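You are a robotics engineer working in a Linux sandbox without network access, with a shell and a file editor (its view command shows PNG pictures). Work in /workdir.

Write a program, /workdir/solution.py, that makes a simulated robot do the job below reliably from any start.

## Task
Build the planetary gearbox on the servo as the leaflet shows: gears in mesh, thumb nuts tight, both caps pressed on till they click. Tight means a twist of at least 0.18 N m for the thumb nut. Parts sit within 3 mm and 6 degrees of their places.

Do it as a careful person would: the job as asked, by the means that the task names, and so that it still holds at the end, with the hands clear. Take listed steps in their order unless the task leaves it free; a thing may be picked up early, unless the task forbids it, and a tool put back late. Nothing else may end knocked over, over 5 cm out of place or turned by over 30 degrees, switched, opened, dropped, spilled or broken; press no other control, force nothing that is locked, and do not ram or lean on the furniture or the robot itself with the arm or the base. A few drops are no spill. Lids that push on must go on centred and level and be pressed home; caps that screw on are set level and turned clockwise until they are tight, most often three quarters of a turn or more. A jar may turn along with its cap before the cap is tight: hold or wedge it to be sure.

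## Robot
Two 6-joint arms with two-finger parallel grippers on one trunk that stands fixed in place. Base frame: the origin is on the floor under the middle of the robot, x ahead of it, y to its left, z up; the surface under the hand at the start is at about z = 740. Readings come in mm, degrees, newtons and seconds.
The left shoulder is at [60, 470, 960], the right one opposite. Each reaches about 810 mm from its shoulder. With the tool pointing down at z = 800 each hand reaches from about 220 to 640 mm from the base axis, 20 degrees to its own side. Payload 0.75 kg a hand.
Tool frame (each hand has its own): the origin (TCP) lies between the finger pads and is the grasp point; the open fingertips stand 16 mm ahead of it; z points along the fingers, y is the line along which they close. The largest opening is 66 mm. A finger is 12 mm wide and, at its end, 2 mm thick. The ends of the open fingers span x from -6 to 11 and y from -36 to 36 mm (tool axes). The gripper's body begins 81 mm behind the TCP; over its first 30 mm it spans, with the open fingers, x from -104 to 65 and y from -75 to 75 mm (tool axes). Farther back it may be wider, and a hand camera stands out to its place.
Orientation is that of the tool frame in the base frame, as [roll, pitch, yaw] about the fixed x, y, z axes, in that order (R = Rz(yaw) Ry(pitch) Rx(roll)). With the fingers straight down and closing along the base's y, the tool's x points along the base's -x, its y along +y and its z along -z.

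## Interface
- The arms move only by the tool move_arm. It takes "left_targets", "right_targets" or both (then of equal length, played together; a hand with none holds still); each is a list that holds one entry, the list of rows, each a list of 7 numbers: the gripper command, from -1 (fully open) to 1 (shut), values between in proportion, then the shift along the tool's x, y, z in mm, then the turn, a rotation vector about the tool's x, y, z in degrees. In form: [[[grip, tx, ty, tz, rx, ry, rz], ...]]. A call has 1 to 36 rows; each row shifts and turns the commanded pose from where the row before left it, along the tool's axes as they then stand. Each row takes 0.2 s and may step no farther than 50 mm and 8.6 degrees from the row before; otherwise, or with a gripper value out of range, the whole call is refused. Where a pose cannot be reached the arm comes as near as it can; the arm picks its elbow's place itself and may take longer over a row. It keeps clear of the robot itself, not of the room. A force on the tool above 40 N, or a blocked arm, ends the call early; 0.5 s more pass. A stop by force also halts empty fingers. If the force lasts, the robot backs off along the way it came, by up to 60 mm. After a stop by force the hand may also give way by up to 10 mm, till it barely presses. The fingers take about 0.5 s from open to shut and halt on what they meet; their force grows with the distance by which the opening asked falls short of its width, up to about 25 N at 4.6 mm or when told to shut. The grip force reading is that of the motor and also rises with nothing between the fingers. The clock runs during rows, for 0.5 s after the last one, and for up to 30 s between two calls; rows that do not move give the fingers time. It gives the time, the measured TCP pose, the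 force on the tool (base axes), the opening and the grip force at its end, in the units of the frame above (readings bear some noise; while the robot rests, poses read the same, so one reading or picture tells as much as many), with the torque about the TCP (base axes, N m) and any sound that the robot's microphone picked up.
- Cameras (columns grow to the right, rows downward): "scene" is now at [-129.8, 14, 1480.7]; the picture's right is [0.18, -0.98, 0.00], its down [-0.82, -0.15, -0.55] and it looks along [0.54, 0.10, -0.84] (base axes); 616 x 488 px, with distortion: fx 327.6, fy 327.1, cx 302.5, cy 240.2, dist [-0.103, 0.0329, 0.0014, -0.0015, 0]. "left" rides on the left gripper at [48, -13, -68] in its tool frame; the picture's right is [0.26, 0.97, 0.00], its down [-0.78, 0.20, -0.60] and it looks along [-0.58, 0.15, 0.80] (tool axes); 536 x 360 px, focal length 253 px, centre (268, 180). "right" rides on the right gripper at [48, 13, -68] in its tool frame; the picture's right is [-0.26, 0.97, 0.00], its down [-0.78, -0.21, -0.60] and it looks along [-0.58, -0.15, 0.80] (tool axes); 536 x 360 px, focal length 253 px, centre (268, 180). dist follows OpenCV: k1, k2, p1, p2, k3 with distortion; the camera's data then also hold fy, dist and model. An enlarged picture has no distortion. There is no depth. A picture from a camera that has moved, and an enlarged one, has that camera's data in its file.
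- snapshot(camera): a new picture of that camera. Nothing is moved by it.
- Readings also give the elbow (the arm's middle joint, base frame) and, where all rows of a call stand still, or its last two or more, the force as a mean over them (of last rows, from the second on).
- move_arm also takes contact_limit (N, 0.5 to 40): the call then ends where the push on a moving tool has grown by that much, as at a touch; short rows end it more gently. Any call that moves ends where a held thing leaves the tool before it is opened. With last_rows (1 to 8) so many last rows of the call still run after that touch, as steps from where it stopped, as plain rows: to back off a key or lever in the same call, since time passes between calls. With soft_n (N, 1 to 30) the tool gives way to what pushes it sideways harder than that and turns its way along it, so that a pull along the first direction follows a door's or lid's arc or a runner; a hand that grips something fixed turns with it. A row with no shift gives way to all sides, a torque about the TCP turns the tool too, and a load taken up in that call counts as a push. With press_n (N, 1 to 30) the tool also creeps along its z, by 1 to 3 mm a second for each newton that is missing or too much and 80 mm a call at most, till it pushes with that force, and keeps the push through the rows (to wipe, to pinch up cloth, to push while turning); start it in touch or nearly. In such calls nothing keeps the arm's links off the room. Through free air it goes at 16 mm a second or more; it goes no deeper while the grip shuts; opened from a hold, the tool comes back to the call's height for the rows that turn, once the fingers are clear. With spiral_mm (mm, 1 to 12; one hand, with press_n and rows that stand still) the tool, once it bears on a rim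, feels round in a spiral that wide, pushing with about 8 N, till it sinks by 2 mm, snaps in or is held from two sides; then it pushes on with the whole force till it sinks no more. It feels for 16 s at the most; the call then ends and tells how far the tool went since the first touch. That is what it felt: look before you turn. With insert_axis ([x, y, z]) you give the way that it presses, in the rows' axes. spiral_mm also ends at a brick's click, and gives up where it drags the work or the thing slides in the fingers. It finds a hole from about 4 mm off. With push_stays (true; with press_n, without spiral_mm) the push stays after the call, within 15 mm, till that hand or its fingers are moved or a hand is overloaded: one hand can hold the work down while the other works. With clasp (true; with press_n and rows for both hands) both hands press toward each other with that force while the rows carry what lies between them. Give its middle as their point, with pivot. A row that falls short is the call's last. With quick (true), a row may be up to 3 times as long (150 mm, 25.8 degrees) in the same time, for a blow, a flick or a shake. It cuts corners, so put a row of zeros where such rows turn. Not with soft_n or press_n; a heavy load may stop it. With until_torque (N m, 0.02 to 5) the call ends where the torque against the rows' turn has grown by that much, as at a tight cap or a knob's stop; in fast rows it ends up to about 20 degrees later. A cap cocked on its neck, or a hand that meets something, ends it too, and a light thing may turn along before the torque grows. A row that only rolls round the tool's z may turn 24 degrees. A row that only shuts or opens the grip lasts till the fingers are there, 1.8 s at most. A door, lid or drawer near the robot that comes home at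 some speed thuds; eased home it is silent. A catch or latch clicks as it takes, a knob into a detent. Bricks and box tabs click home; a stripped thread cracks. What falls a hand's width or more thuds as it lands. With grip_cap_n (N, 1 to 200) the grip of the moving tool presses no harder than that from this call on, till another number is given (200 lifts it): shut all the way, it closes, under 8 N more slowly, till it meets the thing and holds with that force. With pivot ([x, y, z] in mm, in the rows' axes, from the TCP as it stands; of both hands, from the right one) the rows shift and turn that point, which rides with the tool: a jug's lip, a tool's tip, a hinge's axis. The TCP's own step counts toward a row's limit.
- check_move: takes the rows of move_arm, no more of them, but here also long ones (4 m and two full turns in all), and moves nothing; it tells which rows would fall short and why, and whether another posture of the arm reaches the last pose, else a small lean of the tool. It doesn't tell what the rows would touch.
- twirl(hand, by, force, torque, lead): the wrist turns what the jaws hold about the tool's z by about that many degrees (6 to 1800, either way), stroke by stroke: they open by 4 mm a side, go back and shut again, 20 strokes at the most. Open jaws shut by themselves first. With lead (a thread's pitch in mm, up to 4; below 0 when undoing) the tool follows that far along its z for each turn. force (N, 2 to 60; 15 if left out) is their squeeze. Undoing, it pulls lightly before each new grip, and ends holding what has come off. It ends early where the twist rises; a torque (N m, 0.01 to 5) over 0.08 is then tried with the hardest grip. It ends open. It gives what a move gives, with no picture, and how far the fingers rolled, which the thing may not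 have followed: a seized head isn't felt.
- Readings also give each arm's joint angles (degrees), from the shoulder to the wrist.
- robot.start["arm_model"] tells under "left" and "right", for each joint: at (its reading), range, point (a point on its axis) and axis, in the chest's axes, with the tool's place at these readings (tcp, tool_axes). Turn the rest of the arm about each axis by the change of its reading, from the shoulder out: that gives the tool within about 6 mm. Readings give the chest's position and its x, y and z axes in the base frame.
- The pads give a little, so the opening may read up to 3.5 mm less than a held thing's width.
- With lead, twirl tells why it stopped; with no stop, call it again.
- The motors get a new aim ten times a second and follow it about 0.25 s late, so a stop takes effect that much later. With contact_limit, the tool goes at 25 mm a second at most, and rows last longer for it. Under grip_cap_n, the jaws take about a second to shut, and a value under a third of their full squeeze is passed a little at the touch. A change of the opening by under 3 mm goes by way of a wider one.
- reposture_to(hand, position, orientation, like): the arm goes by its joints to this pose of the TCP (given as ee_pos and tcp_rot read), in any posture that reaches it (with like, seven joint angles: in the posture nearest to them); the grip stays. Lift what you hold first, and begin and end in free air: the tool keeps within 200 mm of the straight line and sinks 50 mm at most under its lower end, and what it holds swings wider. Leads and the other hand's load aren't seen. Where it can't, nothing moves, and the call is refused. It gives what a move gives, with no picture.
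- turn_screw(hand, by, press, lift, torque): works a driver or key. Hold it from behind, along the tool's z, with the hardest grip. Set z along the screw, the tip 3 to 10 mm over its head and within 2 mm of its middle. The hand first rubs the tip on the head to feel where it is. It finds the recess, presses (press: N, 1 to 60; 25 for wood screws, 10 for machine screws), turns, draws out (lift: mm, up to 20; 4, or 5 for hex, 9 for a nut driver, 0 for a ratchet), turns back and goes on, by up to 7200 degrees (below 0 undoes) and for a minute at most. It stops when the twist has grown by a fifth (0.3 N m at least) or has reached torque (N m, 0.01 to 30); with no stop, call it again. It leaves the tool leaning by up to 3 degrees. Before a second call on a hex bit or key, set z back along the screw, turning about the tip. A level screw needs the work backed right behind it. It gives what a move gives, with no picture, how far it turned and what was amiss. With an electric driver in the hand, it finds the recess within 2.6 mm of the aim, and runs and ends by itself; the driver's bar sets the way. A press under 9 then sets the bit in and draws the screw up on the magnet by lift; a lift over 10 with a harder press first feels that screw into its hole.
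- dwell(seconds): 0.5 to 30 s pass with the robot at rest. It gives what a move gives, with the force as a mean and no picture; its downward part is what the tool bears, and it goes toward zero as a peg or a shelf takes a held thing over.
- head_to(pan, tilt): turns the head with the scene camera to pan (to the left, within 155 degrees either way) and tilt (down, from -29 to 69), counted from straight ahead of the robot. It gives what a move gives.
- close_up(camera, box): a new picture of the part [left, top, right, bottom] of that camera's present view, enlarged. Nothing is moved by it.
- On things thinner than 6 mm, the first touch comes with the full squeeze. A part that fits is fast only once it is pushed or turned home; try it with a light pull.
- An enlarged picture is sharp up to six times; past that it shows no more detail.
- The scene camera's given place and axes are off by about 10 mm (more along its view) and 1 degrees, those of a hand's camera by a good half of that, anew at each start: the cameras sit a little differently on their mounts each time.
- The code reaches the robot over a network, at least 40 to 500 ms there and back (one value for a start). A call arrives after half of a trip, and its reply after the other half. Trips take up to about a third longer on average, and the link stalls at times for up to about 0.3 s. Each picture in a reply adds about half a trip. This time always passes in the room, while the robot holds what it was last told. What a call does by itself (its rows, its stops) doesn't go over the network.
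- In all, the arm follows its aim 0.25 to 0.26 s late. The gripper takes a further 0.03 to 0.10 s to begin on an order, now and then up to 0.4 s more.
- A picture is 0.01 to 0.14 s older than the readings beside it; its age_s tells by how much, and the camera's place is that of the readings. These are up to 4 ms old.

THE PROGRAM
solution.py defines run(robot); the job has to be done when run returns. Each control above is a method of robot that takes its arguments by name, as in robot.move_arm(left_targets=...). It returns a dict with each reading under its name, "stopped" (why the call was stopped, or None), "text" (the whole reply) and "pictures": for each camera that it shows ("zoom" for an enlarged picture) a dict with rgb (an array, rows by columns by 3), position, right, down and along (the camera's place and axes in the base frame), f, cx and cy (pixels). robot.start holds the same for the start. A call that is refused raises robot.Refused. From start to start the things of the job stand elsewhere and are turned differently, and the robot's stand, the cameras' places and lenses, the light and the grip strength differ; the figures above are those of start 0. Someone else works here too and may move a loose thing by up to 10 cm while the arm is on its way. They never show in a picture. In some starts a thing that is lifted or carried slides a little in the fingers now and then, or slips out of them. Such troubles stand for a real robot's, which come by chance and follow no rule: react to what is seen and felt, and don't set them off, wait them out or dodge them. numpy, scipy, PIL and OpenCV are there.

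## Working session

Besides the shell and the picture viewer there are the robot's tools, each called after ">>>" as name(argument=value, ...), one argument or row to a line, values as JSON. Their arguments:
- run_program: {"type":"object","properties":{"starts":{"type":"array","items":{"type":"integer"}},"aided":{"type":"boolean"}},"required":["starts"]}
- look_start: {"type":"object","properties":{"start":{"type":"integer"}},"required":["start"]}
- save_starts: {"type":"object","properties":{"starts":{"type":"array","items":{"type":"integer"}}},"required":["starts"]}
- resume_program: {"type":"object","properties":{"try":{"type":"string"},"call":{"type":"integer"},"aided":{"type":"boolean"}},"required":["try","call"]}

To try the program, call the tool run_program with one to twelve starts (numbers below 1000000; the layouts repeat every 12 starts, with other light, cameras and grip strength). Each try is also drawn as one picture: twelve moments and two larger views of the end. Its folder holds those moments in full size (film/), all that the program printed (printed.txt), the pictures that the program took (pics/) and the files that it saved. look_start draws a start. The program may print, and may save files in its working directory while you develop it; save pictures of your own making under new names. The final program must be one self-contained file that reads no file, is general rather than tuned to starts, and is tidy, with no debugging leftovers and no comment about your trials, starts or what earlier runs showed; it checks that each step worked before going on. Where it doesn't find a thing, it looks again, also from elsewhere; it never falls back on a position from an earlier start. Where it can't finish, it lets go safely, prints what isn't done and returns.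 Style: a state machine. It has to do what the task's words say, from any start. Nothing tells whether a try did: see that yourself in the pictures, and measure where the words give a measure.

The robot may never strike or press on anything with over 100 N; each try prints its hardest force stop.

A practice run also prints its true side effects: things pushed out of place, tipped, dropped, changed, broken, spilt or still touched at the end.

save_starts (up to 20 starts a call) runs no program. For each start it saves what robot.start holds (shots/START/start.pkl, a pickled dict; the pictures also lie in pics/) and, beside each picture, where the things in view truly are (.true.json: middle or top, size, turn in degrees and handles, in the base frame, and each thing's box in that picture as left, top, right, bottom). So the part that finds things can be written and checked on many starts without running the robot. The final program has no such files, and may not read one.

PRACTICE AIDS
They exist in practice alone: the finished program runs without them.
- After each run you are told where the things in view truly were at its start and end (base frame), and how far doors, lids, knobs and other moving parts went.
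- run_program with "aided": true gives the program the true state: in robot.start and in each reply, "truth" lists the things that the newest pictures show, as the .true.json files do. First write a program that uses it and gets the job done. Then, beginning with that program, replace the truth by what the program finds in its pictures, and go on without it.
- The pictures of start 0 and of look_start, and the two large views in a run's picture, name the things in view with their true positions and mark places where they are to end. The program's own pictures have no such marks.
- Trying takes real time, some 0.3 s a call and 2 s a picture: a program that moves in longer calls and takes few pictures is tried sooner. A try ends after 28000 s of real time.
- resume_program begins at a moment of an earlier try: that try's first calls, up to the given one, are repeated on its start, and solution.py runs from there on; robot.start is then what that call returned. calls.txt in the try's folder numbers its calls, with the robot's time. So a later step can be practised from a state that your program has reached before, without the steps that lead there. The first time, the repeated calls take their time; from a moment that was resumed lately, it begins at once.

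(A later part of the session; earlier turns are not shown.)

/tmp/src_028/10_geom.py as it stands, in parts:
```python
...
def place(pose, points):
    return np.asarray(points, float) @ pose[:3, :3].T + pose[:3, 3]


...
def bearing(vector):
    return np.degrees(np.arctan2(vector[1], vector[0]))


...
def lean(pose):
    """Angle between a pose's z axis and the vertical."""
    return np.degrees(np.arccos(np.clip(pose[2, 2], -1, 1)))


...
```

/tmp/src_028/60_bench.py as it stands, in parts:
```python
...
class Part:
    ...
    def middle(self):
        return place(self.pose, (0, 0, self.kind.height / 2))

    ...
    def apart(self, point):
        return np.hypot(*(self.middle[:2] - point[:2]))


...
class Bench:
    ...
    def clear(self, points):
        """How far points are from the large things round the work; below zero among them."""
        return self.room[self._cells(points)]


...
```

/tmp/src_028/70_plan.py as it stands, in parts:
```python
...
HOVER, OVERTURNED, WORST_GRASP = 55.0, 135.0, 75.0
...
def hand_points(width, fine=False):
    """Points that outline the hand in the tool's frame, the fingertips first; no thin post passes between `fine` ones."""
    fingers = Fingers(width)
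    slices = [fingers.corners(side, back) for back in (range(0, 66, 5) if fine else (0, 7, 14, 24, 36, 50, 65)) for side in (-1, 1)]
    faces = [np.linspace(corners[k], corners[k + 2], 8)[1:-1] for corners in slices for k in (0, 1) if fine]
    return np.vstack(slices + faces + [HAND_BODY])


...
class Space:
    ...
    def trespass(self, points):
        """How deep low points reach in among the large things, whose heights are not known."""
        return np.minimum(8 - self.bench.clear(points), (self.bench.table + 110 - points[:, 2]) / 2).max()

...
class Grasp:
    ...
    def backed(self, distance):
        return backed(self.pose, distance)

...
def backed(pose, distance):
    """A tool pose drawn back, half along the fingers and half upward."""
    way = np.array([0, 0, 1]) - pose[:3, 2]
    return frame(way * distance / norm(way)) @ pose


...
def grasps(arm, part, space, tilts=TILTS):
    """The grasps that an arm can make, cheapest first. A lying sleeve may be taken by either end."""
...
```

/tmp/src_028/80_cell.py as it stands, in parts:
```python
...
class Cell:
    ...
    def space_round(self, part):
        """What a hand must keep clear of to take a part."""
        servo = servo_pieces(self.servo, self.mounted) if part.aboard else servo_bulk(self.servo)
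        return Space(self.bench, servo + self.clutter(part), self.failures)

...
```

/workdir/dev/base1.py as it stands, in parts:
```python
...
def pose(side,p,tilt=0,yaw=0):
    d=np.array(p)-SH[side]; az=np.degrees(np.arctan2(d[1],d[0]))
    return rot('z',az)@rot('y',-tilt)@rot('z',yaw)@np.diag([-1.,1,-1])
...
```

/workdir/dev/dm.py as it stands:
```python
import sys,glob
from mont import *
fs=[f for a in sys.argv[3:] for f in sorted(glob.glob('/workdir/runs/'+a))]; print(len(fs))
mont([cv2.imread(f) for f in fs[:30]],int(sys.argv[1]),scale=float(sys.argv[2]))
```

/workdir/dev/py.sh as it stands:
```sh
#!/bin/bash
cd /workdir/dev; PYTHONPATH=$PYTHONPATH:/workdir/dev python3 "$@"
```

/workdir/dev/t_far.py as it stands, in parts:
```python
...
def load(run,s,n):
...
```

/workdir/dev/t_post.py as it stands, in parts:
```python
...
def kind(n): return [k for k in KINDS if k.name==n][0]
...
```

```bash
cd /workdir/dev; cat /tmp/seat.txt; f(){ awk -v a=$2 -v b=$3 '$1>=a && $1<=b' /workdir/runs/028_start$1/log.txt | grep -v "survey\|board\|track\|==" | sed 's/  */ /g' | cut -c1-${4:-170}; echo; }; f 146 216 285; f 148 60 135 230
```

```text
 217 376.0 servo 0.69 0.70 shift [-0.39 0.08 0.91 0.48 0.06 -0.1 ]
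 218 376.0 seated planet gear 0.65 139.42 0.83 [-0.5 0.31 0.66] 0.58
 218 376.0 [('gearbox s', [460.0, 188.0, 794.0], 0, -89.0)] [('planet ge', [585.0, 448.0, 757.0], 24, -169.0), ('planet ge', [444.0, 214.0, 809.0], 0, 9.0), ('planet ge',
 218 376.0 grasp left planet gear [593.25 448.56 749.32] -92.30 0 10.63 line_up
 222 388.0 inspect planet gear 0.63 moved [-7.77 -7.01 9.09] lean 22.38 z 0.93 ('planet ge', [585.0, 448.0, 757.0], 24, -169.0)
 222 388.0 rethink the planet gear lies otherwise than it seemed
 222 388.0 grasp left planet gear [585.48 441.55 758.41] 86.90 0 18.95 line_up
 225 396.9 inspect planet gear 0.70 moved [ 0.24 -0.03 -0.94] lean 22.82 z 0.03 ('planet ge', [585.0, 448.0, 757.0], 24, -169.0)
 226 399.5 settle [-0.63 -1.33 -2.55] 0.25 [-0.21 -0.2 -0.1 0.15 0.23 -0.08] [ 1 1 1 1 -1 -1]
 227 401.1 settle [ 1.1 -5.66 3.19] 0.18 [-0.57 0.31 0.04 -0.17 -0.03 -0.53] [ 1 1 1 1 -1 -1]
 228 402.2 settle [ 1.07 -5.86 2.89] 0.15 [-0.6 0.25 0.09 -0.15 -0.06 -0.55] [-1 1 1 1 -1 -1]
 229 403.3 settle [ 1.15 -6.29 2.64] 0.48 [-0.55 0.29 -0.12 -0.49 0.18 -0.58] [-1 1 1 1 -1 -1]
 230 404.4 settle [ 0.88 -6.43 2.55] 0.44 [-0.54 0.16 0.11 -0.47 -0.14 -0.54] [-1 1 1 -1 -1 -1]
 231 405.5 settle [ 0.65 -5.79 2.2 ] 0.44 [-0.55 0.15 0.11 -0.23 -0.14 -0.9 ] [-1 1 1 -1 -1 -1]
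 232 406.5 settle [ 0.73 -5.37 2.08] 0.32 [-0.55 0.12 0.18 -0.1 -0.17 -0.88] [-1 1 1 -1 -1 -1]
 233 407.6 TROUBLE the left hand is held off its aim
 248 420.3 grasp left planet gear [585.72 441.52 757.47] 11.90 0 24.56 line_up
 251 432.7 inspect planet gear 0.68 moved [ 0.01 -0.26 0.48] lean 23.03 z 0.53 ('planet ge', [585.0, 448.0, 757.0], 24, -169.0)
 252 435.5 settle [-0.06 -1.3 -0.08] 0.19 [-0.21 0.02 0. 0.19 0.04 -0.26] [ 1 1 1 1 -1 -1]
 253 437.6 settle [ 2.58 -5.89 9.23] 0.78 [-0.61 0.95 0.06 -0.15 -0.23 -0.31] [ 1 1 1 1 -1 -1]
 254 438.7 settle [ 6.44 -1.63 10.11] 1.01 [-0.07 0.46 1.14 -0.39 -0.64 -0.63] [-1 1 -1 1 -1 -1]
 255 440.0 settle [ 6.35 -1.52 9.71] 1.11 [-0.06 0.47 1.05 -0.41 -0.52 -0.11] [-1 1 1 1 -1 -1]
 256 441.1 settle [ 6.46 -1.55 8.79] 1.59 [-0.09 0.64 0.52 -0.51 0.19 0.47] [-1 1 1 1 -1 -1]
 257 442.2 settle [ 6.05 -1.29 8.58] 1.96 [-0.08 0.9 -0.02 -0.58 0.72 0.93] [-1 1 1 -1 -1 -1]
 258 443.3 settle [ 3.34 -0.62 8.22] 1.32 [-0.06 0.9 -0.04 -0.17 0.1 0.64] [-1 1 1 -1 1 1]
 259 444.4 TROUBLE the left hand is held off its aim
 274 455.4 grasp left planet gear [585.73 441.26 757.95] 56.87 0 24.83 line_up
 277 467.9 inspect planet gear 0.66 moved [ 2.45 2.54 -0.9 ] lean 19.60 z -0.62 ('planet ge', [587.0, 450.0, 756.0], 21, -170.0)
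 278 470.6 settle [ 0.74 -2.24 -0.23] 0.39 [-0.25 -0.02 -0.01 -0.05 0.25 0.15] [ 1 1 -1 -1 -1 1]
 279 471.9 settle [ 0.36 0.7 -0.07] 0.25 [-0. 0.04 -0.04 0.19 0.18 -0.09] [-1 -1 1 -1 -1 1]
 280 473.9 settle [ 0.85 -1.64 0.93] 0.29 [-0.16 -0.11 0.4 -0.03 -0.31 0.03] [ 1 1 1 1 -1 -1]
 281 475.0 settle [ 1.4 -1.52 0.72] 0.23 [-0.14 -0.13 0.4 -0.07 -0.15 -0.4 ] [-1 1 1 1 -1 -1]
 282 476.3 settle [ 1.26 -1.82 0.94] 0.36 [-0.14 0.04 0.07 -0.24 0.14 0.12] [-1 -1 1 1 -1 -1]
 283 477.4 settle [ 1.06 -1.11 0.94] 0.39 [-0.07 0.07 0.02 -0.2 0.15 0.25] [-1 -1 1 1 -1 -1]
 284 478.7 gripped 18.50 33.30 [-2.72 0.47 -2.18 0.23 -0.29 0.04]

 60 93.8 load 0.63 0.70 shift [-0.58 0.02 0.54 -0.26 -0.75 0.03] pose [ 0.01 -0. -1. 1.38 0.11 31.62]
 61 95.5 settle [1.56 0.08 0.9 ] 0.24 [-0.01 -0.01 0.25 0.26 -0.12 -0.28] [-1 1 -1 1 -1 -1]
 62 97.3 put down [-0.73 0.54 -1.64 -0.15 -0.5 -0.11] [-1.9 2.2 9. ]
 64 100.6 grasp left spacer sleeve [385.53 223.07 753.29] -37.18 0 0.02 land
 67 103.9 inspect spacer sleeve 0.72 moved [ 3.28 3.08 -7.25] lean 88.99 z -1.56 ('spacer sl', [381.0, 228.0, 747.0], 90, 97.0)
 67 103.9 rethink the spacer sleeve lies otherwise than it seemed
 67 103.9 grasp left spacer sleeve [388.8 226.15 746.04] 6.41 -66 15.15 land
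 70 109.8 inspect spacer sleeve 0.73 moved [1.16 1.14 0.21] lean 91.81 z -0.61 ('spacer sl', [381.0, 228.0, 747.0], 90, 97.0)
 71 112.2 settle [ 1.92 -2.03 1.78] 0.55 [ 0.11 0.12 0.31 -0.26 0.16 0.12] [-1 1 -1 -1 -1 1]
 72 113.2 settle [ 1.52 -1.69 1.26] 0.51 [ 0.09 0.05 0.33 -0.48 0.06 0.2 ] [-1 1 1 -1 -1 1]
 73 114.2 settle [-0.97 0.88 -0.73] 0.25 [ 0.11 0.05 -0.23 -0.2 0.26 0.21] [ 1 1 1 -1 -1 1]
 74 116.2 settle [ 1.62 -0.68 0.82] 0.30 [0.18 0.05 0.13 0.09 0.22 0.05] [-1 1 -1 -1 -1 1]
 75 117.2 settle [ 1.31 -0.47 0.51] 0.31 [0.19 0.04 0.09 0.02 0.24 0.01] [ 1 1 1 -1 -1 1]
 76 118.5 gripped 13.50 32.70 [-0.66 -0.37 0.19 0.23 0.1 -0.17]
 77 120.7 landing 2.75 [326. 240. 738.33] [ 39.14 52.85 76.46 2.12 101.18 2.16]
 80 126.4 load 0.81 0.54 shift [-0.75 0.14 -0.58 -0.04 2.55 -0.54] pose [ 0.9 -0.01 -0.45 -19.37 0.32 22.28]
 81 127.7 >> move_arm stopped in row 2 (left hand): the force on the tool passed its limit at 40 N (the readings are from after the stop); the commanded pose is now the measured one
 81 127.7 TROUBLE the left arm was stopped on its way
 94 135.5 landing 5.81 [326. 420. 738.33] [ 14.2 41.74 101.55 -5.11 87.04 -4.78]
 97 147.9 load 0.81 0.54 shift [-0.01 -0. 0.04 0. 0.05 0.08] pose [ 0.89 -0.01 -0.45 -19.37 0.29 22.34]
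 98 149.6 settle [ 1. -0.15 0.11] 0.56 [-0.11 0.26 -0.14 0.17 0.38 -0.13] [-1 1 1 -1 -1 1]
 99 151.4 put down [-1.01 0.93 -2.04 0.05 -0.61 -0.19] [-2.9 0.9 8.7]
 104 160.2 servo 0.79 0.62 shift [ 1.45 -0.88 0.67 0.15 0.14 0.09]
 109 173.0 >> move_arm stopped in row 8 (right hand): the force on the tool passed its limit at 40 N (the readings are from after the stop); the commanded pose is now the measured one
 109 173.0 TROUBLE the right arm was stopped on its way
 127 194.8 servo 0.78 0.62 shift [ 0.32 0.33 0.96 0.09 -0. -0.07]
 132 206.9 brace [ 426.42 -162.62 759.33] [ 427.16 -161.52 765.77] [-11.8 -10.3 23.3]
 133 210.5 settle [-1.39 0.34 0.27] 0.54 [-0.01 0.13 -0.15 -0.14 -0.24 -0.4 ] [ 1 1 -1 1 1 1]
```

```bash
cd /workdir/dev; cat /tmp/seat.txt; R=/workdir/runs/028_start148; for n in 79 81 108 109; do grep -A22 "^$n " $R/replies.txt | awk -v n=$n 'NR==1{print substr($0,1,700); next} /^[0-9]+ /{exit} /ee_pos|tcp_rot|wrist_force|joint ang|stopped|elbow|moment/{print substr($0,1,200)}' | tr '\n' ';'; echo; echo; done; ls $R/pics | awk -F_ '$1>=75 && $1<=112' | grep png | tr '\n' ' '; python3 dm.py 4 0.8 '028_start146/dbg/02[2-7]*_part.jpg' '028_start148/dbg/00[6-9]*_part.jpg' '028_start148/dbg/00[89]*_load.jpg'
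```

```text
79 move_arm {'left_targets': [[[1.0, -13.2, -1.3, -25.95, 0.4, -0.08, -0.26], [1.0, -9.39, 0.65, -21.84, 0.05, 0.24, 0.02], [1.0, 6.74, 2.16, 5.15, -3.43, 6.12, 3.69], [1.0, 2.64, -0.05, -1.37, -2.16, 5.51, 3.55], [1.0, 2.43, -0.12, -1.21, -1.84, 5.56, 3.71], [1.0, 2.28, -0.17, -1.04, -1.52, 5.61, 3.87], [1.0, 2.16, -0.22, -0.86, -1.23, 5.65, 4.03], [1.0, 2.06, -0.28, -0.68, -0.94, 5.68, 4.18], [1.0, 1.96, -0.35, -0.49, -0.66, 5.69, 4.34], [1.0, 1.85, -0.43, -0.31, -0.4, 5.69, 4.49], [1.0, 1.73, -0.51, -0.13, -0.15, 5.68, 4.63], [1.0, 1.6, -0.6, 0.04, 0.08, 5.66, 4.76], [1.0, 1.45, -0.68, 0.2, 0.31, 5.62, 4.88], [1.0, 1.27, -0.76, 0.35, 0.52, 5.58, 4.99], [1.0, -17.63, 0.11, 17.94, 0.04, 0.2;left_ee_pos: [337.7, 234.2, 804.7];left_tcp_rot: [178.9, -50.3, 144.6];left_wrist_force: [-10.3, 6.7, 11.9];left_moment: [-0.86, -1.43, 0.09];left_joint angles: [39.3, 51.0, 0.0, 73.6, 2.0, 105.7, 3.0];left_elbow: [266.1, 301.3, 1102.6];right_ee_pos: [331.0, -400.2, 1005.0];right_tcp_rot: [-179.8, 0.7, -165.3];right_wrist_force: [0.3, 0.3, -0.3];right_moment: [0.0, 0.04, 0.03];right_joint angles: [14.6, -14.3, 0.0, 116.0, -0.3, 77.7, -0.1];right_elbow: [45.1, -473.8, 1265.2];

81 move_arm {'left_targets': [[[1.0, -2.28, -1.17, 18.23, 0.69, 0.72, 0.16], [1.0, -0.97, -0.11, 2.62, 0.06, 0.03, 0.12], [1.0, -0.43, 0.38, 1.1, 0.04, 0.01, 0.01], [1.0, -0.0, 0.0, -0.0, -0.0, 0.0, 0.0]]]};left_ee_pos: [336.9, 233.8, 804.2];left_tcp_rot: [178.6, -50.1, 144.9];left_wrist_force: [-1.3, 1.9, 0.2];left_moment: [-0.05, -0.07, 0.03];left_joint angles: [39.4, 50.9, 0.0, 73.8, 2.0, 105.4, 3.3];left_elbow: [269.2, 299.6, 1105.4];right_ee_pos: [331.0, -400.2, 1005.0];right_tcp_rot: [-179.8, 0.7, -165.3];right_wrist_force: [0.4, -0.1, 1.2];right_moment: [0.02, 0.03, -0.01];right_joint angles: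 [14.6, -14.3, 0.0, 116.0, -0.3, 77.7, -0.1];right_elbow: [45.1, -473.8, 1265.2];

108 move_arm {'right_targets': [[[1.0, 0.0, 0.0, 0.0, -0.0, 0.0, -0.0], [1.0, -28.09, 33.65, 3.18, 0.19, 0.84, -7.04], [1.0, -32.06, 29.69, -0.06, 0.03, 0.07, -5.38], [1.0, -34.6, 26.56, -0.17, 0.06, 0.07, -4.47], [1.0, -36.48, 23.78, -0.29, 0.08, 0.07, -3.75], [1.0, -37.86, 21.34, -0.41, 0.09, 0.07, -3.18], [1.0, -38.88, 19.21, -0.52, 0.09, 0.08, -2.71], [1.0, 0.48, 0.53, 24.43, -0.01, 0.13, -0.09], [1.0, 0.42, 0.52, 24.43, -0.01, 0.13, -0.09], [1.0, -0.07, 1.0, 44.87, -0.03, -0.0, -0.15], [1.0, -0.09, 1.03, 44.85, -0.04, -0.0, -0.13], [1.0, -0.11, 1.03, 44.84, -0.05, -0.0, -0.12], [1.0, -0.29, 0.91, 40.85, -0.05, -0.0, -0.09], [1.0, 0.11, 0.07, 2.79, -0.0, -0.0, -0.01], [1.0, -0.16, 0.02, ;left_ee_pos: [316.2, 482.2, 999.1];left_tcp_rot: [-179.9, -2.6, -177.3];left_wrist_force: [1.1, 0.0, 0.5];left_moment: [0.01, -0.08, -0.02];left_joint angles: [-2.8, -16.3, 0.0, 119.0, 0.1, 79.9, -0.2];left_elbow: [32.9, 466.8, 1264.0];right_ee_pos: [441.7, -162.6, 778.1];right_tcp_rot: [-179.0, -0.6, -138.2];right_wrist_force: [-1.4, -0.9, 1.0];right_moment: [-0.04, 0.03, -0.01];right_joint angles: [39.3, 41.4, 0.0, 82.5, -1.2, 56.6, -1.9];right_elbow: [250.1, -316.0, 1145.5];

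109 move_arm {'right_targets': [[[1.0, -0.39, 0.06, 3.33, -0.0, -0.07, -0.01], [1.0, -0.14, -0.84, 3.47, -0.16, -0.03, 0.62], [1.0, 1.14, 0.12, 4.32, -0.01, 0.18, -0.01], [1.0, -0.08, -0.13, 3.51, -0.06, -0.01, 0.14], [1.0, -0.04, 0.06, 3.54, -0.0, -0.0, -0.01], [1.0, 0.02, -0.13, 3.58, -0.06, 0.01, 0.14], [1.0, -5.28, -0.16, 0.15, 0.02, -0.8, 0.0], [1.0, 0.0, 0.0, 0.0, -0.0, -0.0, -0.0]]]};left_ee_pos: [315.9, 482.3, 999.2];left_tcp_rot: [-179.9, -2.6, -177.3];left_wrist_force: [0.8, 0.1, 0.0];left_moment: [0.0, 0.06, 0.02];left_joint angles: [-2.8, -16.3, 0.0, 119.0, 0.1, 80.0, -0.2];left_elbow: [32.9, 466.8, 1264.0];right_ee_pos: [444.9, -163.8, 765.0];right_tcp_rot: [-179.1, -0.3, -138.7];right_wrist_force: [-1.5, -1.0, 0.0];right_moment: [0.05, -0.08, 0.02];right_joint angles: [38.9, 43.1, 0.0, 82.3, -1.1, 55.0, -1.8];right_elbow: [251.0, -314.7, 1138.4];

075_zoom.png 083_zoom.png 087_zoom.png 099_zoom.png 108_zoom.png 109_zoom.png 110_zoom.png 111_zoom.png 112_zoom.png 8
```

View /tmp/m.png

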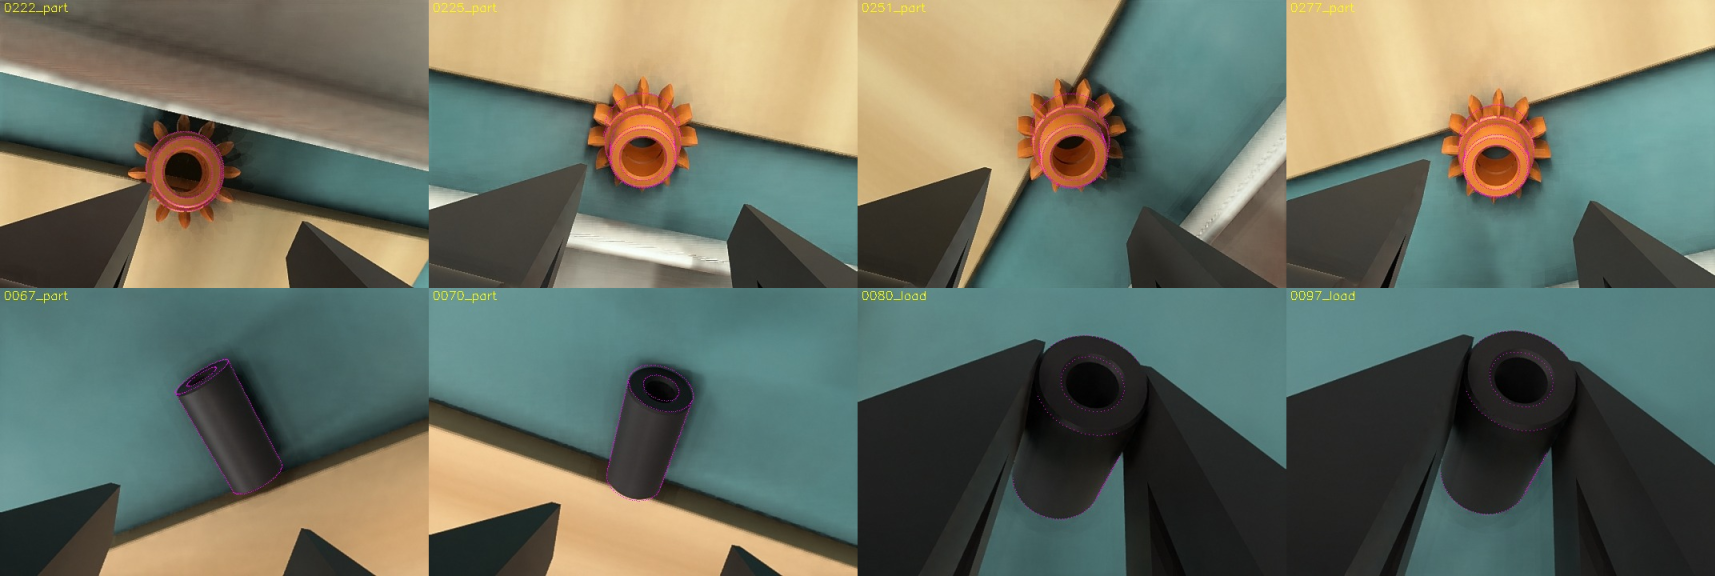

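```bash
cd /workdir/dev; cat /tmp/seat.txt; grep -h " brace " /workdir/runs/02[578]_start*/log.txt | sed 's/[][]/ /g' | awk '{printf "%.0f/%.0f ", $9-$6, $12}'; echo; grep -h " shifted " /workdir/runs/028_start*/log.txt | sed 's/  */ /g' | cut -c1-110 | head -30; ls /workdir/runs/028_start146/film
```

```text
5/20 5/23 6/11 7/12 5/19 5/20 5/19 5/20 5/18 5/24 4/20 4/22 5/19 5/17 4/22 6/12 5/24 5/25 5/21 5/23 5/23 4/23 5/22 7/11 5/22 4/20 5/21 5/19 5/16 5/22 5/25 5/23 7/12 6/24 6/22 5/26 5/23 6/23 6/23 7/13 7/13 6/23 4/23 5/19 5/22 5/22 4/19 4/20 5/17 5/23 5/22 5/21 5/21 5/20 4/20 4/21 6/23 6/22 5/21 5/23 7/16 5/24 8/23 6/25 
 76 139.2 shifted [-75.32 89.9 0. ] [-80.6 87.57 0. ] [ 6.5 -5.9 -5.9] [('gearbox s', [460.0, 207.0, 794.0], 0
 785 1389.0 shifted [ 67.17 -80.14 0. ] [ 67.08 -85.77 0. ] [-11.2 -1.1 2.4] [('gearbox s', [515.0, 130.0, 796
 91 195.9 shifted [-81.83 97.47 0. ] [-85.85 95.53 0. ] [ 6.3 -5.2 -6.5] [('gearbox s', [455.0, 216.0, 794.0],
 866 1855.0 shifted [ 68.76 -87.65 0. ] [ 75.7 -81.66 -0. ] [-3.1 11.8 6.5] [('gearbox s', [525.0, 143.0, 794.
 90 166.1 shifted [-82.03 68.69 0. ] [-65.81 54.27 0. ] [-2.3 1.6 0.2] [('gearbox s', [495.0, 157.0, 794.0], 0
 119 220.8 shifted [-31.12 21.78 0. ] [-32.4 23.45 0. ] [ 8.1 -5.5 -6.4] [('gearbox s', [463.0, 181.0, 794.0],
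 888 1632.8 shifted [ 64.97 -52.52 0. ] [ 69.61 -50.28 -0. ] [-9.1 10.4 2.1] [('gearbox s', [523.0, 138.0, 794
 78 140.7 shifted [-72.05 72.16 0. ] [-75.58 70.68 0. ] [ 7. -6. -6.4] [('gearbox s', [465.0, 190.0, 794.0], 0
 954 1687.0 shifted [ 64.89 -62.87 0. ] [ 42.08 -93.54 -0. ] [-1.3 -8.2 -4.1] [('gearbox s', [496.0, 106.0, 79
 983 1738.7 shifted [25.75 27.69 0. ] [4.3 3.85 0. ] [-7.2 -3.5 -2.1] [('gearbox s', [501.0, 109.0, 794.0], 0,
1015 1794.7 shifted [20.21 25.17 0. ] [5.39 5.28 0. ] [-5.7 -6. -0.9] [('gearbox s', [509.0, 116.0, 794.0], 0,
 77 136.9 shifted [-74.08 62.67 0. ] [-76.27 63.33 0. ] [ 8.6 -5.2 -5.9] [('gearbox s', [465.0, 184.0, 794.0],
 761 1323.7 shifted [ 62.52 -58.31 0. ] [ 69.47 -52. -0. ] [-7.3 13.6 2.3] [('gearbox s', [527.0, 141.0, 794.0
 116 206.0 shifted [-81.47 140.42 0. ] [-81.5 143.19 0. ] [-3.4 -1.9 0.9] [('gearbox s', [468.0, 262.0, 794.0]
 811 1459.5 shifted [ 52.34 -127.19 0. ] [ 38.95 -147.36 -0. ] [-3.7 -7.4 -4.7] [('gearbox s', [503.0, 123.0, 
 842 1514.8 shifted [16.51 17.9 0. ] [4.27 2.12 0. ] [-10.5 -2.8 0.4] [('gearbox s', [509.0, 127.0, 795.0], 1,
 874 1572.7 shifted [10.01 13.79 0. ] [5.45 5.79 0. ] [-8.7 -4.6 0.2] [('gearbox s', [515.0, 136.0, 795.0], 2,
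 63 118.5 shifted [-78.19 65.71 0. ] [-80.82 68.19 0. ] [ 5.9 -5.4 -6.1] [('gearbox s', [460.0, 188.0, 794.0],
 855 1525.0 shifted [ 61.25 -56.98 0. ] [ 65.74 -59.53 -0. ] [10.3 -1.8 -3.2] [('gearbox s', [523.0, 135.0, 79
 63 125.5 shifted [-42.27 29.92 0. ] [-41.67 35.86 0. ] [-3. 7.4 -0.4] [('gearbox s', [460.0, 151.0, 794.0], 0
 92 182.0 shifted [-1.29 12.1 0. ] [-6.07 8.93 0. ] [ 6.2 -7.2 -6.9] [('gearbox s', [455.0, 160.0, 794.0], 1, 
 136 219.6 shifted [-80. 45.67 0. ] [-80.38 50.41 0. ] [ 6.2 -4.1 -7.6] [('gearbox s', [464.0, 170.0, 794.0], 
 850 1451.4 shifted [ 56.18 -39.17 0. ] [ 54.88 -34.97 -0. ] [-10.1 9. 2.1] [('gearbox s', [513.0, 145.0, 794.
 62 135.1 shifted [-78.15 66.1 0. ] [-82.12 67.07 0. ] [ 7.4 -6. -6. ] [('gearbox s', [459.0, 187.0, 794.0], 0
 960 1961.9 shifted [ 68.96 -61.12 0. ] [ 69.65 -55.19 -0. ] [-9.8 8.9 1.7] [('gearbox s', [522.0, 141.0, 794.
 92 162.2 shifted [-68.55 82.13 0. ] [-73.76 80.33 0. ] [ 7.4 -7.8 -6. ] [('gearbox s', [457.0, 192.0, 794.0],
 844 1425.1 shifted [ 65.52 -80.72 0. ] [ 71.39 -73.82 -0. ] [-4.5 11.6 2.5] [('gearbox s', [521.0, 131.0, 794
 94 164.5 shifted [ -8.99 101.82 0. ] [-11.41 104.77 0. ] [-7.5 -1.6 -1. ] [('gearbox s', [473.0, 243.0, 794.0
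 217 357.6 shifted [-13.75 9.18 0. ] [-14.77 7.76 0. ] [ 7.7 -7.2 -3.7] [('gearbox s', [458.0, 250.0, 794.0], 
 890 1559.4 shifted [ 33.18 -112.43 0. ] [ 30.48 -115.2 -0. ] [-9.5 2.6 -2.8] [('gearbox s', [479.0, 137.0, 79
00_0s.png
01_50s.png
02_102s.png
03_151s.png
04_239s.png
05_371s.png
06_581s.png
07_757s.png
08_932s.png
09_1093s.png
10_1348s.png
11_1588s.png
```

View /workdir/runs/028_start146/film.png

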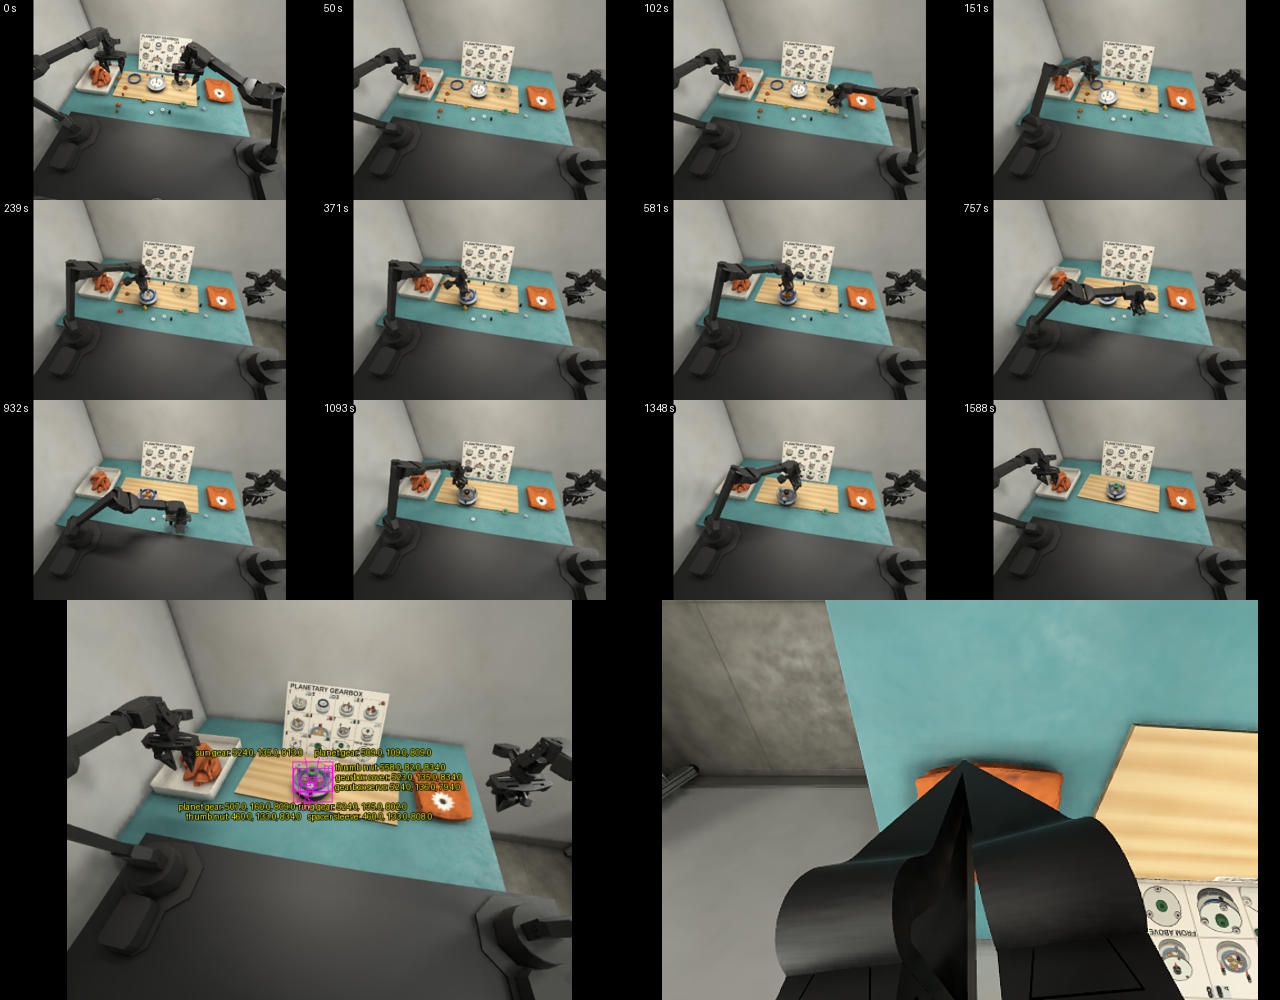

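```bash
cd /workdir/dev; cat /tmp/seat.txt; for d in /workdir/runs/028_start*; do echo -n "${d: -3}: snaps $(grep -c 'heard.*snap' $d/log.txt) pops $(grep -c 'heard.*pop' $d/log.txt) other: $(grep -o 'heard: .*' $d/log.txt | grep -v 'snap\|pop' | sort | uniq -c | tr -s ' \n' ' ') | "; grep " tighten \|== screw" $d/log.txt | sed 's/  */ /g; s/^ //' | awk '$3=="=="{printf " | "; next} {s=$0; sub(/^[^[]*/,"",s); sub(/\].*/,"]",s); printf "%s", s}'; echo; done; f(){ awk -v a=$2 -v b=$3 '$1>=a && $1<=b' /workdir/runs/028_start$1/log.txt | grep -v "settle\|survey\|board\|track\|==" | sed 's/  */ /g' | cut -c1-${4:-150}; echo; }; f 141 372 389; f 141 410 425; f 149 600 640; f 151 428 452
```

```text
140: snaps 3 pops 1 other:  |  | [0.12 0.19 0.3 ][0.09 0.2 0.23] | [0.21 0.05 0.22][0.14 0.09 0.29] | [0.22 0.1 0.22][0.16 0.15 0.32]
141: snaps 2 pops 0 other:  |  | [0.17 0.27 0.37][0.06 0.35 0.26] | [0.23 0.09 0.31][0.09 0.21 0.33] | [0.21 0.15 0.22][0.11 0.16 0.33]
142: snaps 2 pops 0 other:  |  | [0.09 0.22 0.33][0.12 0.26 0.34] | [0.2 0.15 0.13][0.33 0.14 0.25] | [0.27 0.33 0.43][0.07 0.32 0.26]
143: snaps 2 pops 0 other:  |  | [0.18 0.29 0.34][0.05 0.38 0.22] | [0.17 0.25 0.44][0.06 0.32 0.22] | [0.15 0.24 0.35][0.09 0.31 0.33]
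144: snaps 2 pops 0 other:  |  | [ 0.22 0.14 -0.01][0.27 0.15 0.15][0.17 0.05 0.26][ 0.2 -0.01 0.28] | [0.08 0.14 0.25][0.04 0.23 0.27] | [0.22 0.33 0.21][0.15 0.21 0.11]
145: snaps 2 pops 0 other:  |  | [0.22 0.29 0.26][0.27 0.22 0.16] | [0.12 0.28 0.35][0.08 0.3 0.2 ] | [0.06 0.2 0.28][0.13 0.21 0.27]
146: snaps 2 pops 0 other:  |  | [0.27 0.33 0.36][0.05 0.32 0.1 ] | [0.04 0.18 0.3 ][0.11 0.26 0.33] | [0.09 0.21 0.29][0.14 0.17 0.35]
147: snaps 0 pops 0 other:  | 
148: snaps 2 pops 0 other:  |  | [0.21 0.28 0.11][0.34 0.2 0.11] | [0.24 0.15 0.19][0.2 0.08 0.33] | [0.23 0.36 0.28][0.08 0.35 0.33]
149: snaps 2 pops 0 other:  |  | [0.19 0.08 0.3 ][0.15 0.12 0.37] | [0.18 0.11 0.28][0.19 0.17 0.38] | [0.14 0.24 0.37][0.12 0.28 0.32]
150: snaps 2 pops 0 other:  |  | [0.13 0.22 0.28][0.01 0.17 0.22] | [0.19 0.31 0.38][0.05 0.28 0.2 ] | [0.2 0.29 0. ][0.22 0.22 0.18]
151: snaps 2 pops 0 other:  |  | [0.18 0.2 0.33][0.08 0.35 0.21] | [0.16 0.26 0.37][0.09 0.3 0.17] | [0.24 0.1 0.26][0.13 0.17 0.35]
 375 775.7 load 0.57 0.85 shift [ -3.19 1.53 -5.13 -0.08 -33.61 0.26] pose [ 0.56 -0. -0.83 -16.15 1.56 29.32]
 376 775.7 servo 0.69 0.37 shift [ 1.08 0.14 0.85 -0.32 0.09 0.11]
 378 784.2 lower spacer sleeve 80.02 0.00 foot [ 0.67 0.11 79.31] lean 0.17 [ 0.6 -0.2 1.1] 13.60
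 379 786.5 lower spacer sleeve 70.31 0.00 foot [-0.53 -1.51 70.81] lean 0.28 [-0.1 -1.3 2.5] 13.60
 380 788.8 lower spacer sleeve 61.81 0.00 foot [-3.76 -4.09 64.01] lean 0.11 [-4.1 -0.6 5.4] 13.60
 381 791.2 lower spacer sleeve 55.01 0.00 foot [-3.64 -5.22 62.9 ] lean 0.48 [-3.6 0.1 18. ] 13.70
 382 798.1 lower spacer sleeve 56.90 1.20 foot [-1.8 -5.74 64.28] lean 0.79 [ 2.1 -2.9 2. ] 13.60
 383 805.0 lower spacer sleeve 58.28 2.40 foot [-3.62 -4.94 62.71] lean 0.26 [-1.3 -2.2 2.7] 13.80
 384 812.0 lower spacer sleeve 56.71 3.60 foot [-4.28 -4.72 61.72] lean 0.30 [-2.7 -0.2 5.3] 13.80
 387 815.8 servo 0.69 0.50 shift [-0.17 -0.17 0.52 0.27 0.31 0.22]
 388 815.8 seated spacer sleeve 0.31 1.71 0.04 [ 0.5 0.69 17.02] 0.48
 388 815.8 [('gearbox s', [456.0, 216.0, 794.0], 0, -92.0)] [('spacer sl', [325.0, 136.0, 748.0], 90, -26.0), ('spacer sl', [678.0, 93.0, 764.0], 0, 1
 388 815.8 TROUBLE the spacer sleeve is not on its post

 410 865.2 hunt 0.48 52.43 [464.6 253.2 794.66] 30.00 [('spacer sl', [325.0, 136.0, 748.0], 90, -26.0), ('spacer sl', [678.0, 93.0, 764.0], 0, 166.0),
 410 865.2 grasp left spacer sleeve [689.37 94.48 752.2 ] -15.82 49 11.20 land
 413 880.8 inspect spacer sleeve 0.79 moved [-7.8 -0.76 8.93] lean 0.60 z -0.49 ('spacer sl', [678.0, 93.0, 764.0], 0, 166.0)
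 413 880.8 rethink the spacer sleeve lies otherwise than it seemed
 413 880.8 grasp left spacer sleeve [681.73 93.74 761.14] -31.18 42 6.65 land
 416 885.7 inspect spacer sleeve 0.80 moved [-0.53 -0.93 -0.86] lean 0.51 z -1.35 ('spacer sl', [678.0, 93.0, 764.0], 0, 166.0)
 422 896.2 gripped 14.00 31.90 [-1.17 0.03 -0.6 -0.29 0.04 0.43]
 423 898.7 landing 10.18 [566. 252. 746.63] [ 8.61 57.1 60.6 44.08 74.48 -113.6 ]

 603 1258.6 load 0.67 0.68 shift [ 0.09 0.2 -1.14 1.44 0.15 -0.01] pose [-0. 0.02 -1. 0.06 -0.01 19.5 ]
 604 1258.6 servo 0.50 0.66 shift [ 0.57 -1.68 2.48 0.89 0. -0.87]
 608 1272.1 lower thumb nut 83.00 0.00 foot [ 0.58 -0.33 83.65] lean 0.29 [ 0.4 -0.4 5.1] 25.20
 609 1274.2 pressed [ 0.71 -0.35 83.45] [0.8 0.4 9. ]
 610 1279.0 stroke True 322.23 -0.01 [-1.4 0. 8.7] 24.50 [31.09 53.34 83.05]
 612 1282.6 pulled [ 0.37 -0.06 8.11] [ 0.8 0.4 -1.8]
 612 1282.6 TROUBLE the thumb nut does not catch its thread
 630 1313.3 load 0.71 0.65 shift [ 0.26 -0.03 -0.97 -0.71 -0.35 0.01] pose [ 0. 0.01 -1. 0.27 0.05 18.53]
 631 1313.3 servo 0.50 0.66 shift [ 0.53 -0.22 2.16 0.86 -0.08 -0.31]
 634 1328.2 lower thumb nut 83.00 1.50 foot [-0.85 0.94 82.26] lean 0.14 [ 5. -2.7 -3.1] 24.20
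 635 1330.3 pressed [-0.71 0.98 82.05] [ 0.4 -0.3 7.8]
 636 1334.0 stroke True 327.20 -0.04 [ 4. -1.3 4.5] 24.10 [31.48 56.98 80.75]
 638 1337.6 pulled [-2.64 0.98 1.75] [ 1. -1.6 -9.6]

 428 730.1 servo 0.66 0.31 shift [ 0.67 0.76 1.42 -0.08 -0. 0.2 ]
 431 737.3 lower spacer sleeve 79.58 0.00 foot [ 0.5 0. 79.57] lean 0.09 [-0.8 -1.1 1.6] 14.00
 432 739.4 lower spacer sleeve 70.57 0.00 foot [ 0.37 0.17 69.96] lean 0.21 [0.4 0.5 1.2] 14.00
 433 741.4 lower spacer sleeve 60.96 0.00 foot [ 0.53 0.35 59.95] lean 0.07 [-0.4 0. 1.1] 14.00
 434 743.4 lower spacer sleeve 50.95 0.00 foot [ 0.58 0.86 50.84] lean 0.12 [1.8 0.5 1.4] 14.00
 435 745.5 lower spacer sleeve 41.84 0.00 foot [ 1.05 0.72 42.52] lean 0.08 [0.9 0. 7.1] 14.00
 438 748.5 servo 0.61 0.53 shift [-0.05 0.03 1.17 0.16 0.19 -0.06]
 439 748.5 seated spacer sleeve 0.45 43.17 0.62 [-1.17 0.85 2.66] 1.29
 439 748.5 [('gearbox s', [458.0, 250.0, 794.0], 0, 80.0)] [('spacer sl', [417.0, 201.0, 808.0], 0, -2.0), ('spacer sl', [438.0, -87.0, 764.0], 0, -32
 443 757.6 gripped 13.70 28.00 [-0.69 0.67 1.27 0.09 0.09 0.23]
 444 759.5 lower spacer sleeve 40.50 0.00 foot [-0.01 -0.59 46.4 ] lean 0.45 [-3.9 3.7 18.2] 13.70
 445 765.9 lower spacer sleeve 40.50 1.20 foot [-0.15 -0.58 46.28] lean 0.38 [ 1.1 -1. 6.1] 13.70
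 446 772.4 lower spacer sleeve 40.50 2.40 foot [-0.25 -0.78 46.1 ] lean 0.35 [-1.4 0.7 1. ] 13.70
 447 778.8 lower spacer sleeve 40.50 3.60 foot [-0.12 -1.04 46. ] lean 0.70 [-2.7 -0.3 0.8] 13.80
 450 781.9 servo 0.61 0.53 shift [-0.29 0.25 0.35 0.18 0.25 0.03]
 451 781.9 seated spacer sleeve 0.80 139.42 0.58 [ 0.48 0.61 -1.65] 0.66
 451 781.9 [('gearbox s', [459.0, 250.0, 794.0], 0, 80.0)] [('spacer sl', [418.0, 200.0, 808.0], 0, 0.0), ('spacer sl', [439.0, -87.0, 764.0], 0, -32.
 451 781.9 grasp right spacer sleeve [443.09 -85.8 761.84] 45.08 0 0.13 land
```

```bash
cd /workdir/dev; ps aux | grep t_seat | head -3; cat /tmp/seat.txt; grep -h " grasp left" /workdir/runs/028_start*/log.txt | grep line_up | awk '{c=$(NF-1); if (c>6) printf "%s:%s ", $5, c}'; echo; grep " drag \| shifted " /workdir/runs/028_start143/log.txt | sed 's/  */ /g' | cut -c1-150 | tail -12
```

```text
flanged:9.96 flanged:6.93 planet:10.73 sun:9.09 planet:18.35 planet:11.22 thumb:21.00 flanged:6.11 planet:10.63 planet:18.95 planet:24.56 planet:24.83 flanged:7.24 
 949 1678.0 drag [ 64.89 -62.87 0. ] [ 62.48 -78.62 0. ] [ 70.89 -55.49 -0. ] [-10.7 11.7 2.4]
 950 1679.8 drag [ 64.89 -62.87 0. ] [ 53.96 -89.1 0. ] [ 70.21 -57.1 -0. ] [-5.8 12.9 0.5]
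 951 1681.5 drag [ 64.89 -62.87 0. ] [ 45.93 -97.81 0. ] [ 42.38 -96.54 -0. ] [ 3. -1.9 -10. ]
 952 1683.3 drag [ 64.89 -62.87 0. ] [ 53.71 -86.18 0. ] [ 42.73 -96.35 -0. ] [-0.5 -4.1 -2.1]
 953 1685.2 drag [ 64.89 -62.87 0. ] [ 61.44 -74.5 0. ] [ 42.51 -95.65 -0. ] [-2.7 -5.7 -3.2]
 954 1687.0 drag [ 64.89 -62.87 0. ] [ 69.33 -62.94 0. ] [ 42.08 -93.54 -0. ] [-1.3 -8.2 -4.1]
 954 1687.0 shifted [ 64.89 -62.87 0. ] [ 42.08 -93.54 -0. ] [-1.3 -8.2 -4.1] [('gearbox s', [496.0, 106.0, 794.0], 0, -106.0)] [('ring gear', [496.0,
 983 1738.7 drag [25.75 27.69 0. ] [28.47 30.62 0. ] [4.3 3.85 0. ] [-7.2 -3.5 -2.1]
 983 1738.7 shifted [25.75 27.69 0. ] [4.3 3.85 0. ] [-7.2 -3.5 -2.1] [('gearbox s', [501.0, 109.0, 794.0], 0, -100.0)] [('ring gear', [501.0, 109.0, 
1014 1792.8 drag [20.21 25.17 0. ] [22.71 28.29 0. ] [4.42 4.79 0. ] [-5.3 -2.9 -2.8]
1015 1794.7 drag [20.21 25.17 0. ] [31.28 39.36 0. ] [5.39 5.28 0. ] [-5.7 -6. -0.9]
1015 1794.7 shifted [20.21 25.17 0. ] [5.39 5.28 0. ] [-5.7 -6. -0.9] [('gearbox s', [509.0, 116.0, 794.0], 0, -94.0)] [('ring gear', [508.0, 116.0, 8
```

```bash
cd /workdir/dev; cat > /tmp/t.py <<'EOF'
from t_far import *
for s,n in ((146,222),(141,225),(143,224),(148,262),(151,315),(151,743)):
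    c=load('028',s,n); p=c.grasp.part; p=[q for q in c.parts if q.kind is p.kind and q.apart(p.middle)<5][0]; sp=c.space_round(p)
    print(s,p.kind.name,p.middle.round(),'lean',round(lean(p.pose)),'toward',round(bearing(p.pose[:3,2])),'clear',c.bench.clear(p.middle).round())
    def tr(g): return max(sp.trespass(place(g.backed(b),hand_points(g.opening))) for b in (0,25,HOVER))
    print('   direct',[(round(g.yaw),round(g.cost),round(tr(g))) for g in grasps(c.left,p,sp,[0])[:5]])
    print('   any',[(g.arm.side[0],round(g.yaw),g.tilt,round(g.cost),round(tr(g))) for g in sorted([g for a in c.arms for g in grasps(a,p,sp)],key=lambda g:g.cost)[:5]])
EOF
./py.sh /tmp/t.py; for a in "141 225 232" "143 224 236" "151 315 330" "151 743 760"; do set -- $a; awk -v a=$2 -v b=$3 '$1>=a && $1<=b' /workdir/runs/028_start$1/log.txt | grep "grasp\|gripped" | sed 's/  */ /g' | cut -c1-120; done; cat /tmp/seat.txt
```

```text
146 planet gear [585. 442. 758.] lean 22 toward 91 clear 30.0
   direct [(87, 19, 20), (102, 24, 25), (72, 24, 26), (12, 24, 29), (-3, 24, 28)]
   any [('l', -78, -34, 8, -1), ('l', -93, -24, 8, 2), ('l', -93, -34, 8, -2), ('l', -108, -34, 9, -1), ('l', 87, 34, 9, -4)]
141 planet gear [407. 447. 757.] lean 21 toward 90 clear 37.0
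   direct [(56, 11, 11), (71, 16, 17), (41, 16, 18), (26, 17, 19), (86, 17, 18)]
   any [('l', 56, 12, 4, 0), ('l', 71, 24, 6, -4), ('l', -79, -34, 7, -1), ('l', -94, -24, 7, 1), ('l', 41, 12, 8, 5)]
143 planet gear [497. 445. 756.] lean 22 toward 89 clear 32.0
   direct [(87, 18, 19), (102, 23, 24), (72, 23, 26), (-93, 25, 18), (57, 25, 28)]
   any [('l', -78, -34, 8, -1), ('l', -93, -34, 8, -2), ('l', -93, -24, 8, 2), ('l', -108, -34, 8, 0), ('l', -78, -24, 8, 3)]
148 planet gear [740. 412. 751.] lean 0 toward 0 clear 62.0
   direct []
   any [('l', 25, 34, 10, 3), ('l', 10, 34, 11, 6), ('l', 25, 49, 12, 0), ('l', -155, -34, 13, 4), ('l', -155, -42, 14, 3)]
151 planet gear [679. 455. 757.] lean 19 toward 89 clear 26.0
   direct []
   any [('l', -106, -34, 10, -1), ('l', -106, -42, 10, -4), ('l', 74, 42, 10, -2), ('l', -106, -48, 11, -4), ('l', -121, -48, 11, 0)]
151 thumb nut [ 589. -203.  753.] lean 52 toward -94 clear 62.0
   direct []
   any [('r', -79, 49, 11, 0), ('r', -94, 49, 11, -2), ('r', -79, 52, 12, -1), ('r', -79, 55, 12, -3), ('r', -94, 42, 13, 4)]
 225 462.7 grasp left planet gear [406.78 447.02 756.79] 56.21 0 10.73 line_up
 232 477.3 gripped 18.80 31.80 [-0.72 -0.8 -0.08 0.07 -0.24 0.12]
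 224 380.5 grasp left planet gear [497.04 445.07 755.77] 86.72 0 18.35 line_up
 236 396.6 gripped 18.50 32.20 [ 0.08 0.82 0.74 -0.08 -0.02 -0.44]
 315 523.5 grasp left planet gear [679.17 454.75 756.61] -106.41 -34 9.76 land
 323 540.0 gripped 19.20 28.00 [-0.19 -0.65 -0.53 -0.11 -0.03 -0.01]
 743 1294.9 grasp right thumb nut [ 588.55 -203.28 752.83] -93.51 42 13.12 land
 752 1309.9 gripped 24.10 27.50 [ 0.38 -0.28 -0.08 0.01 0.08 0.11]
```

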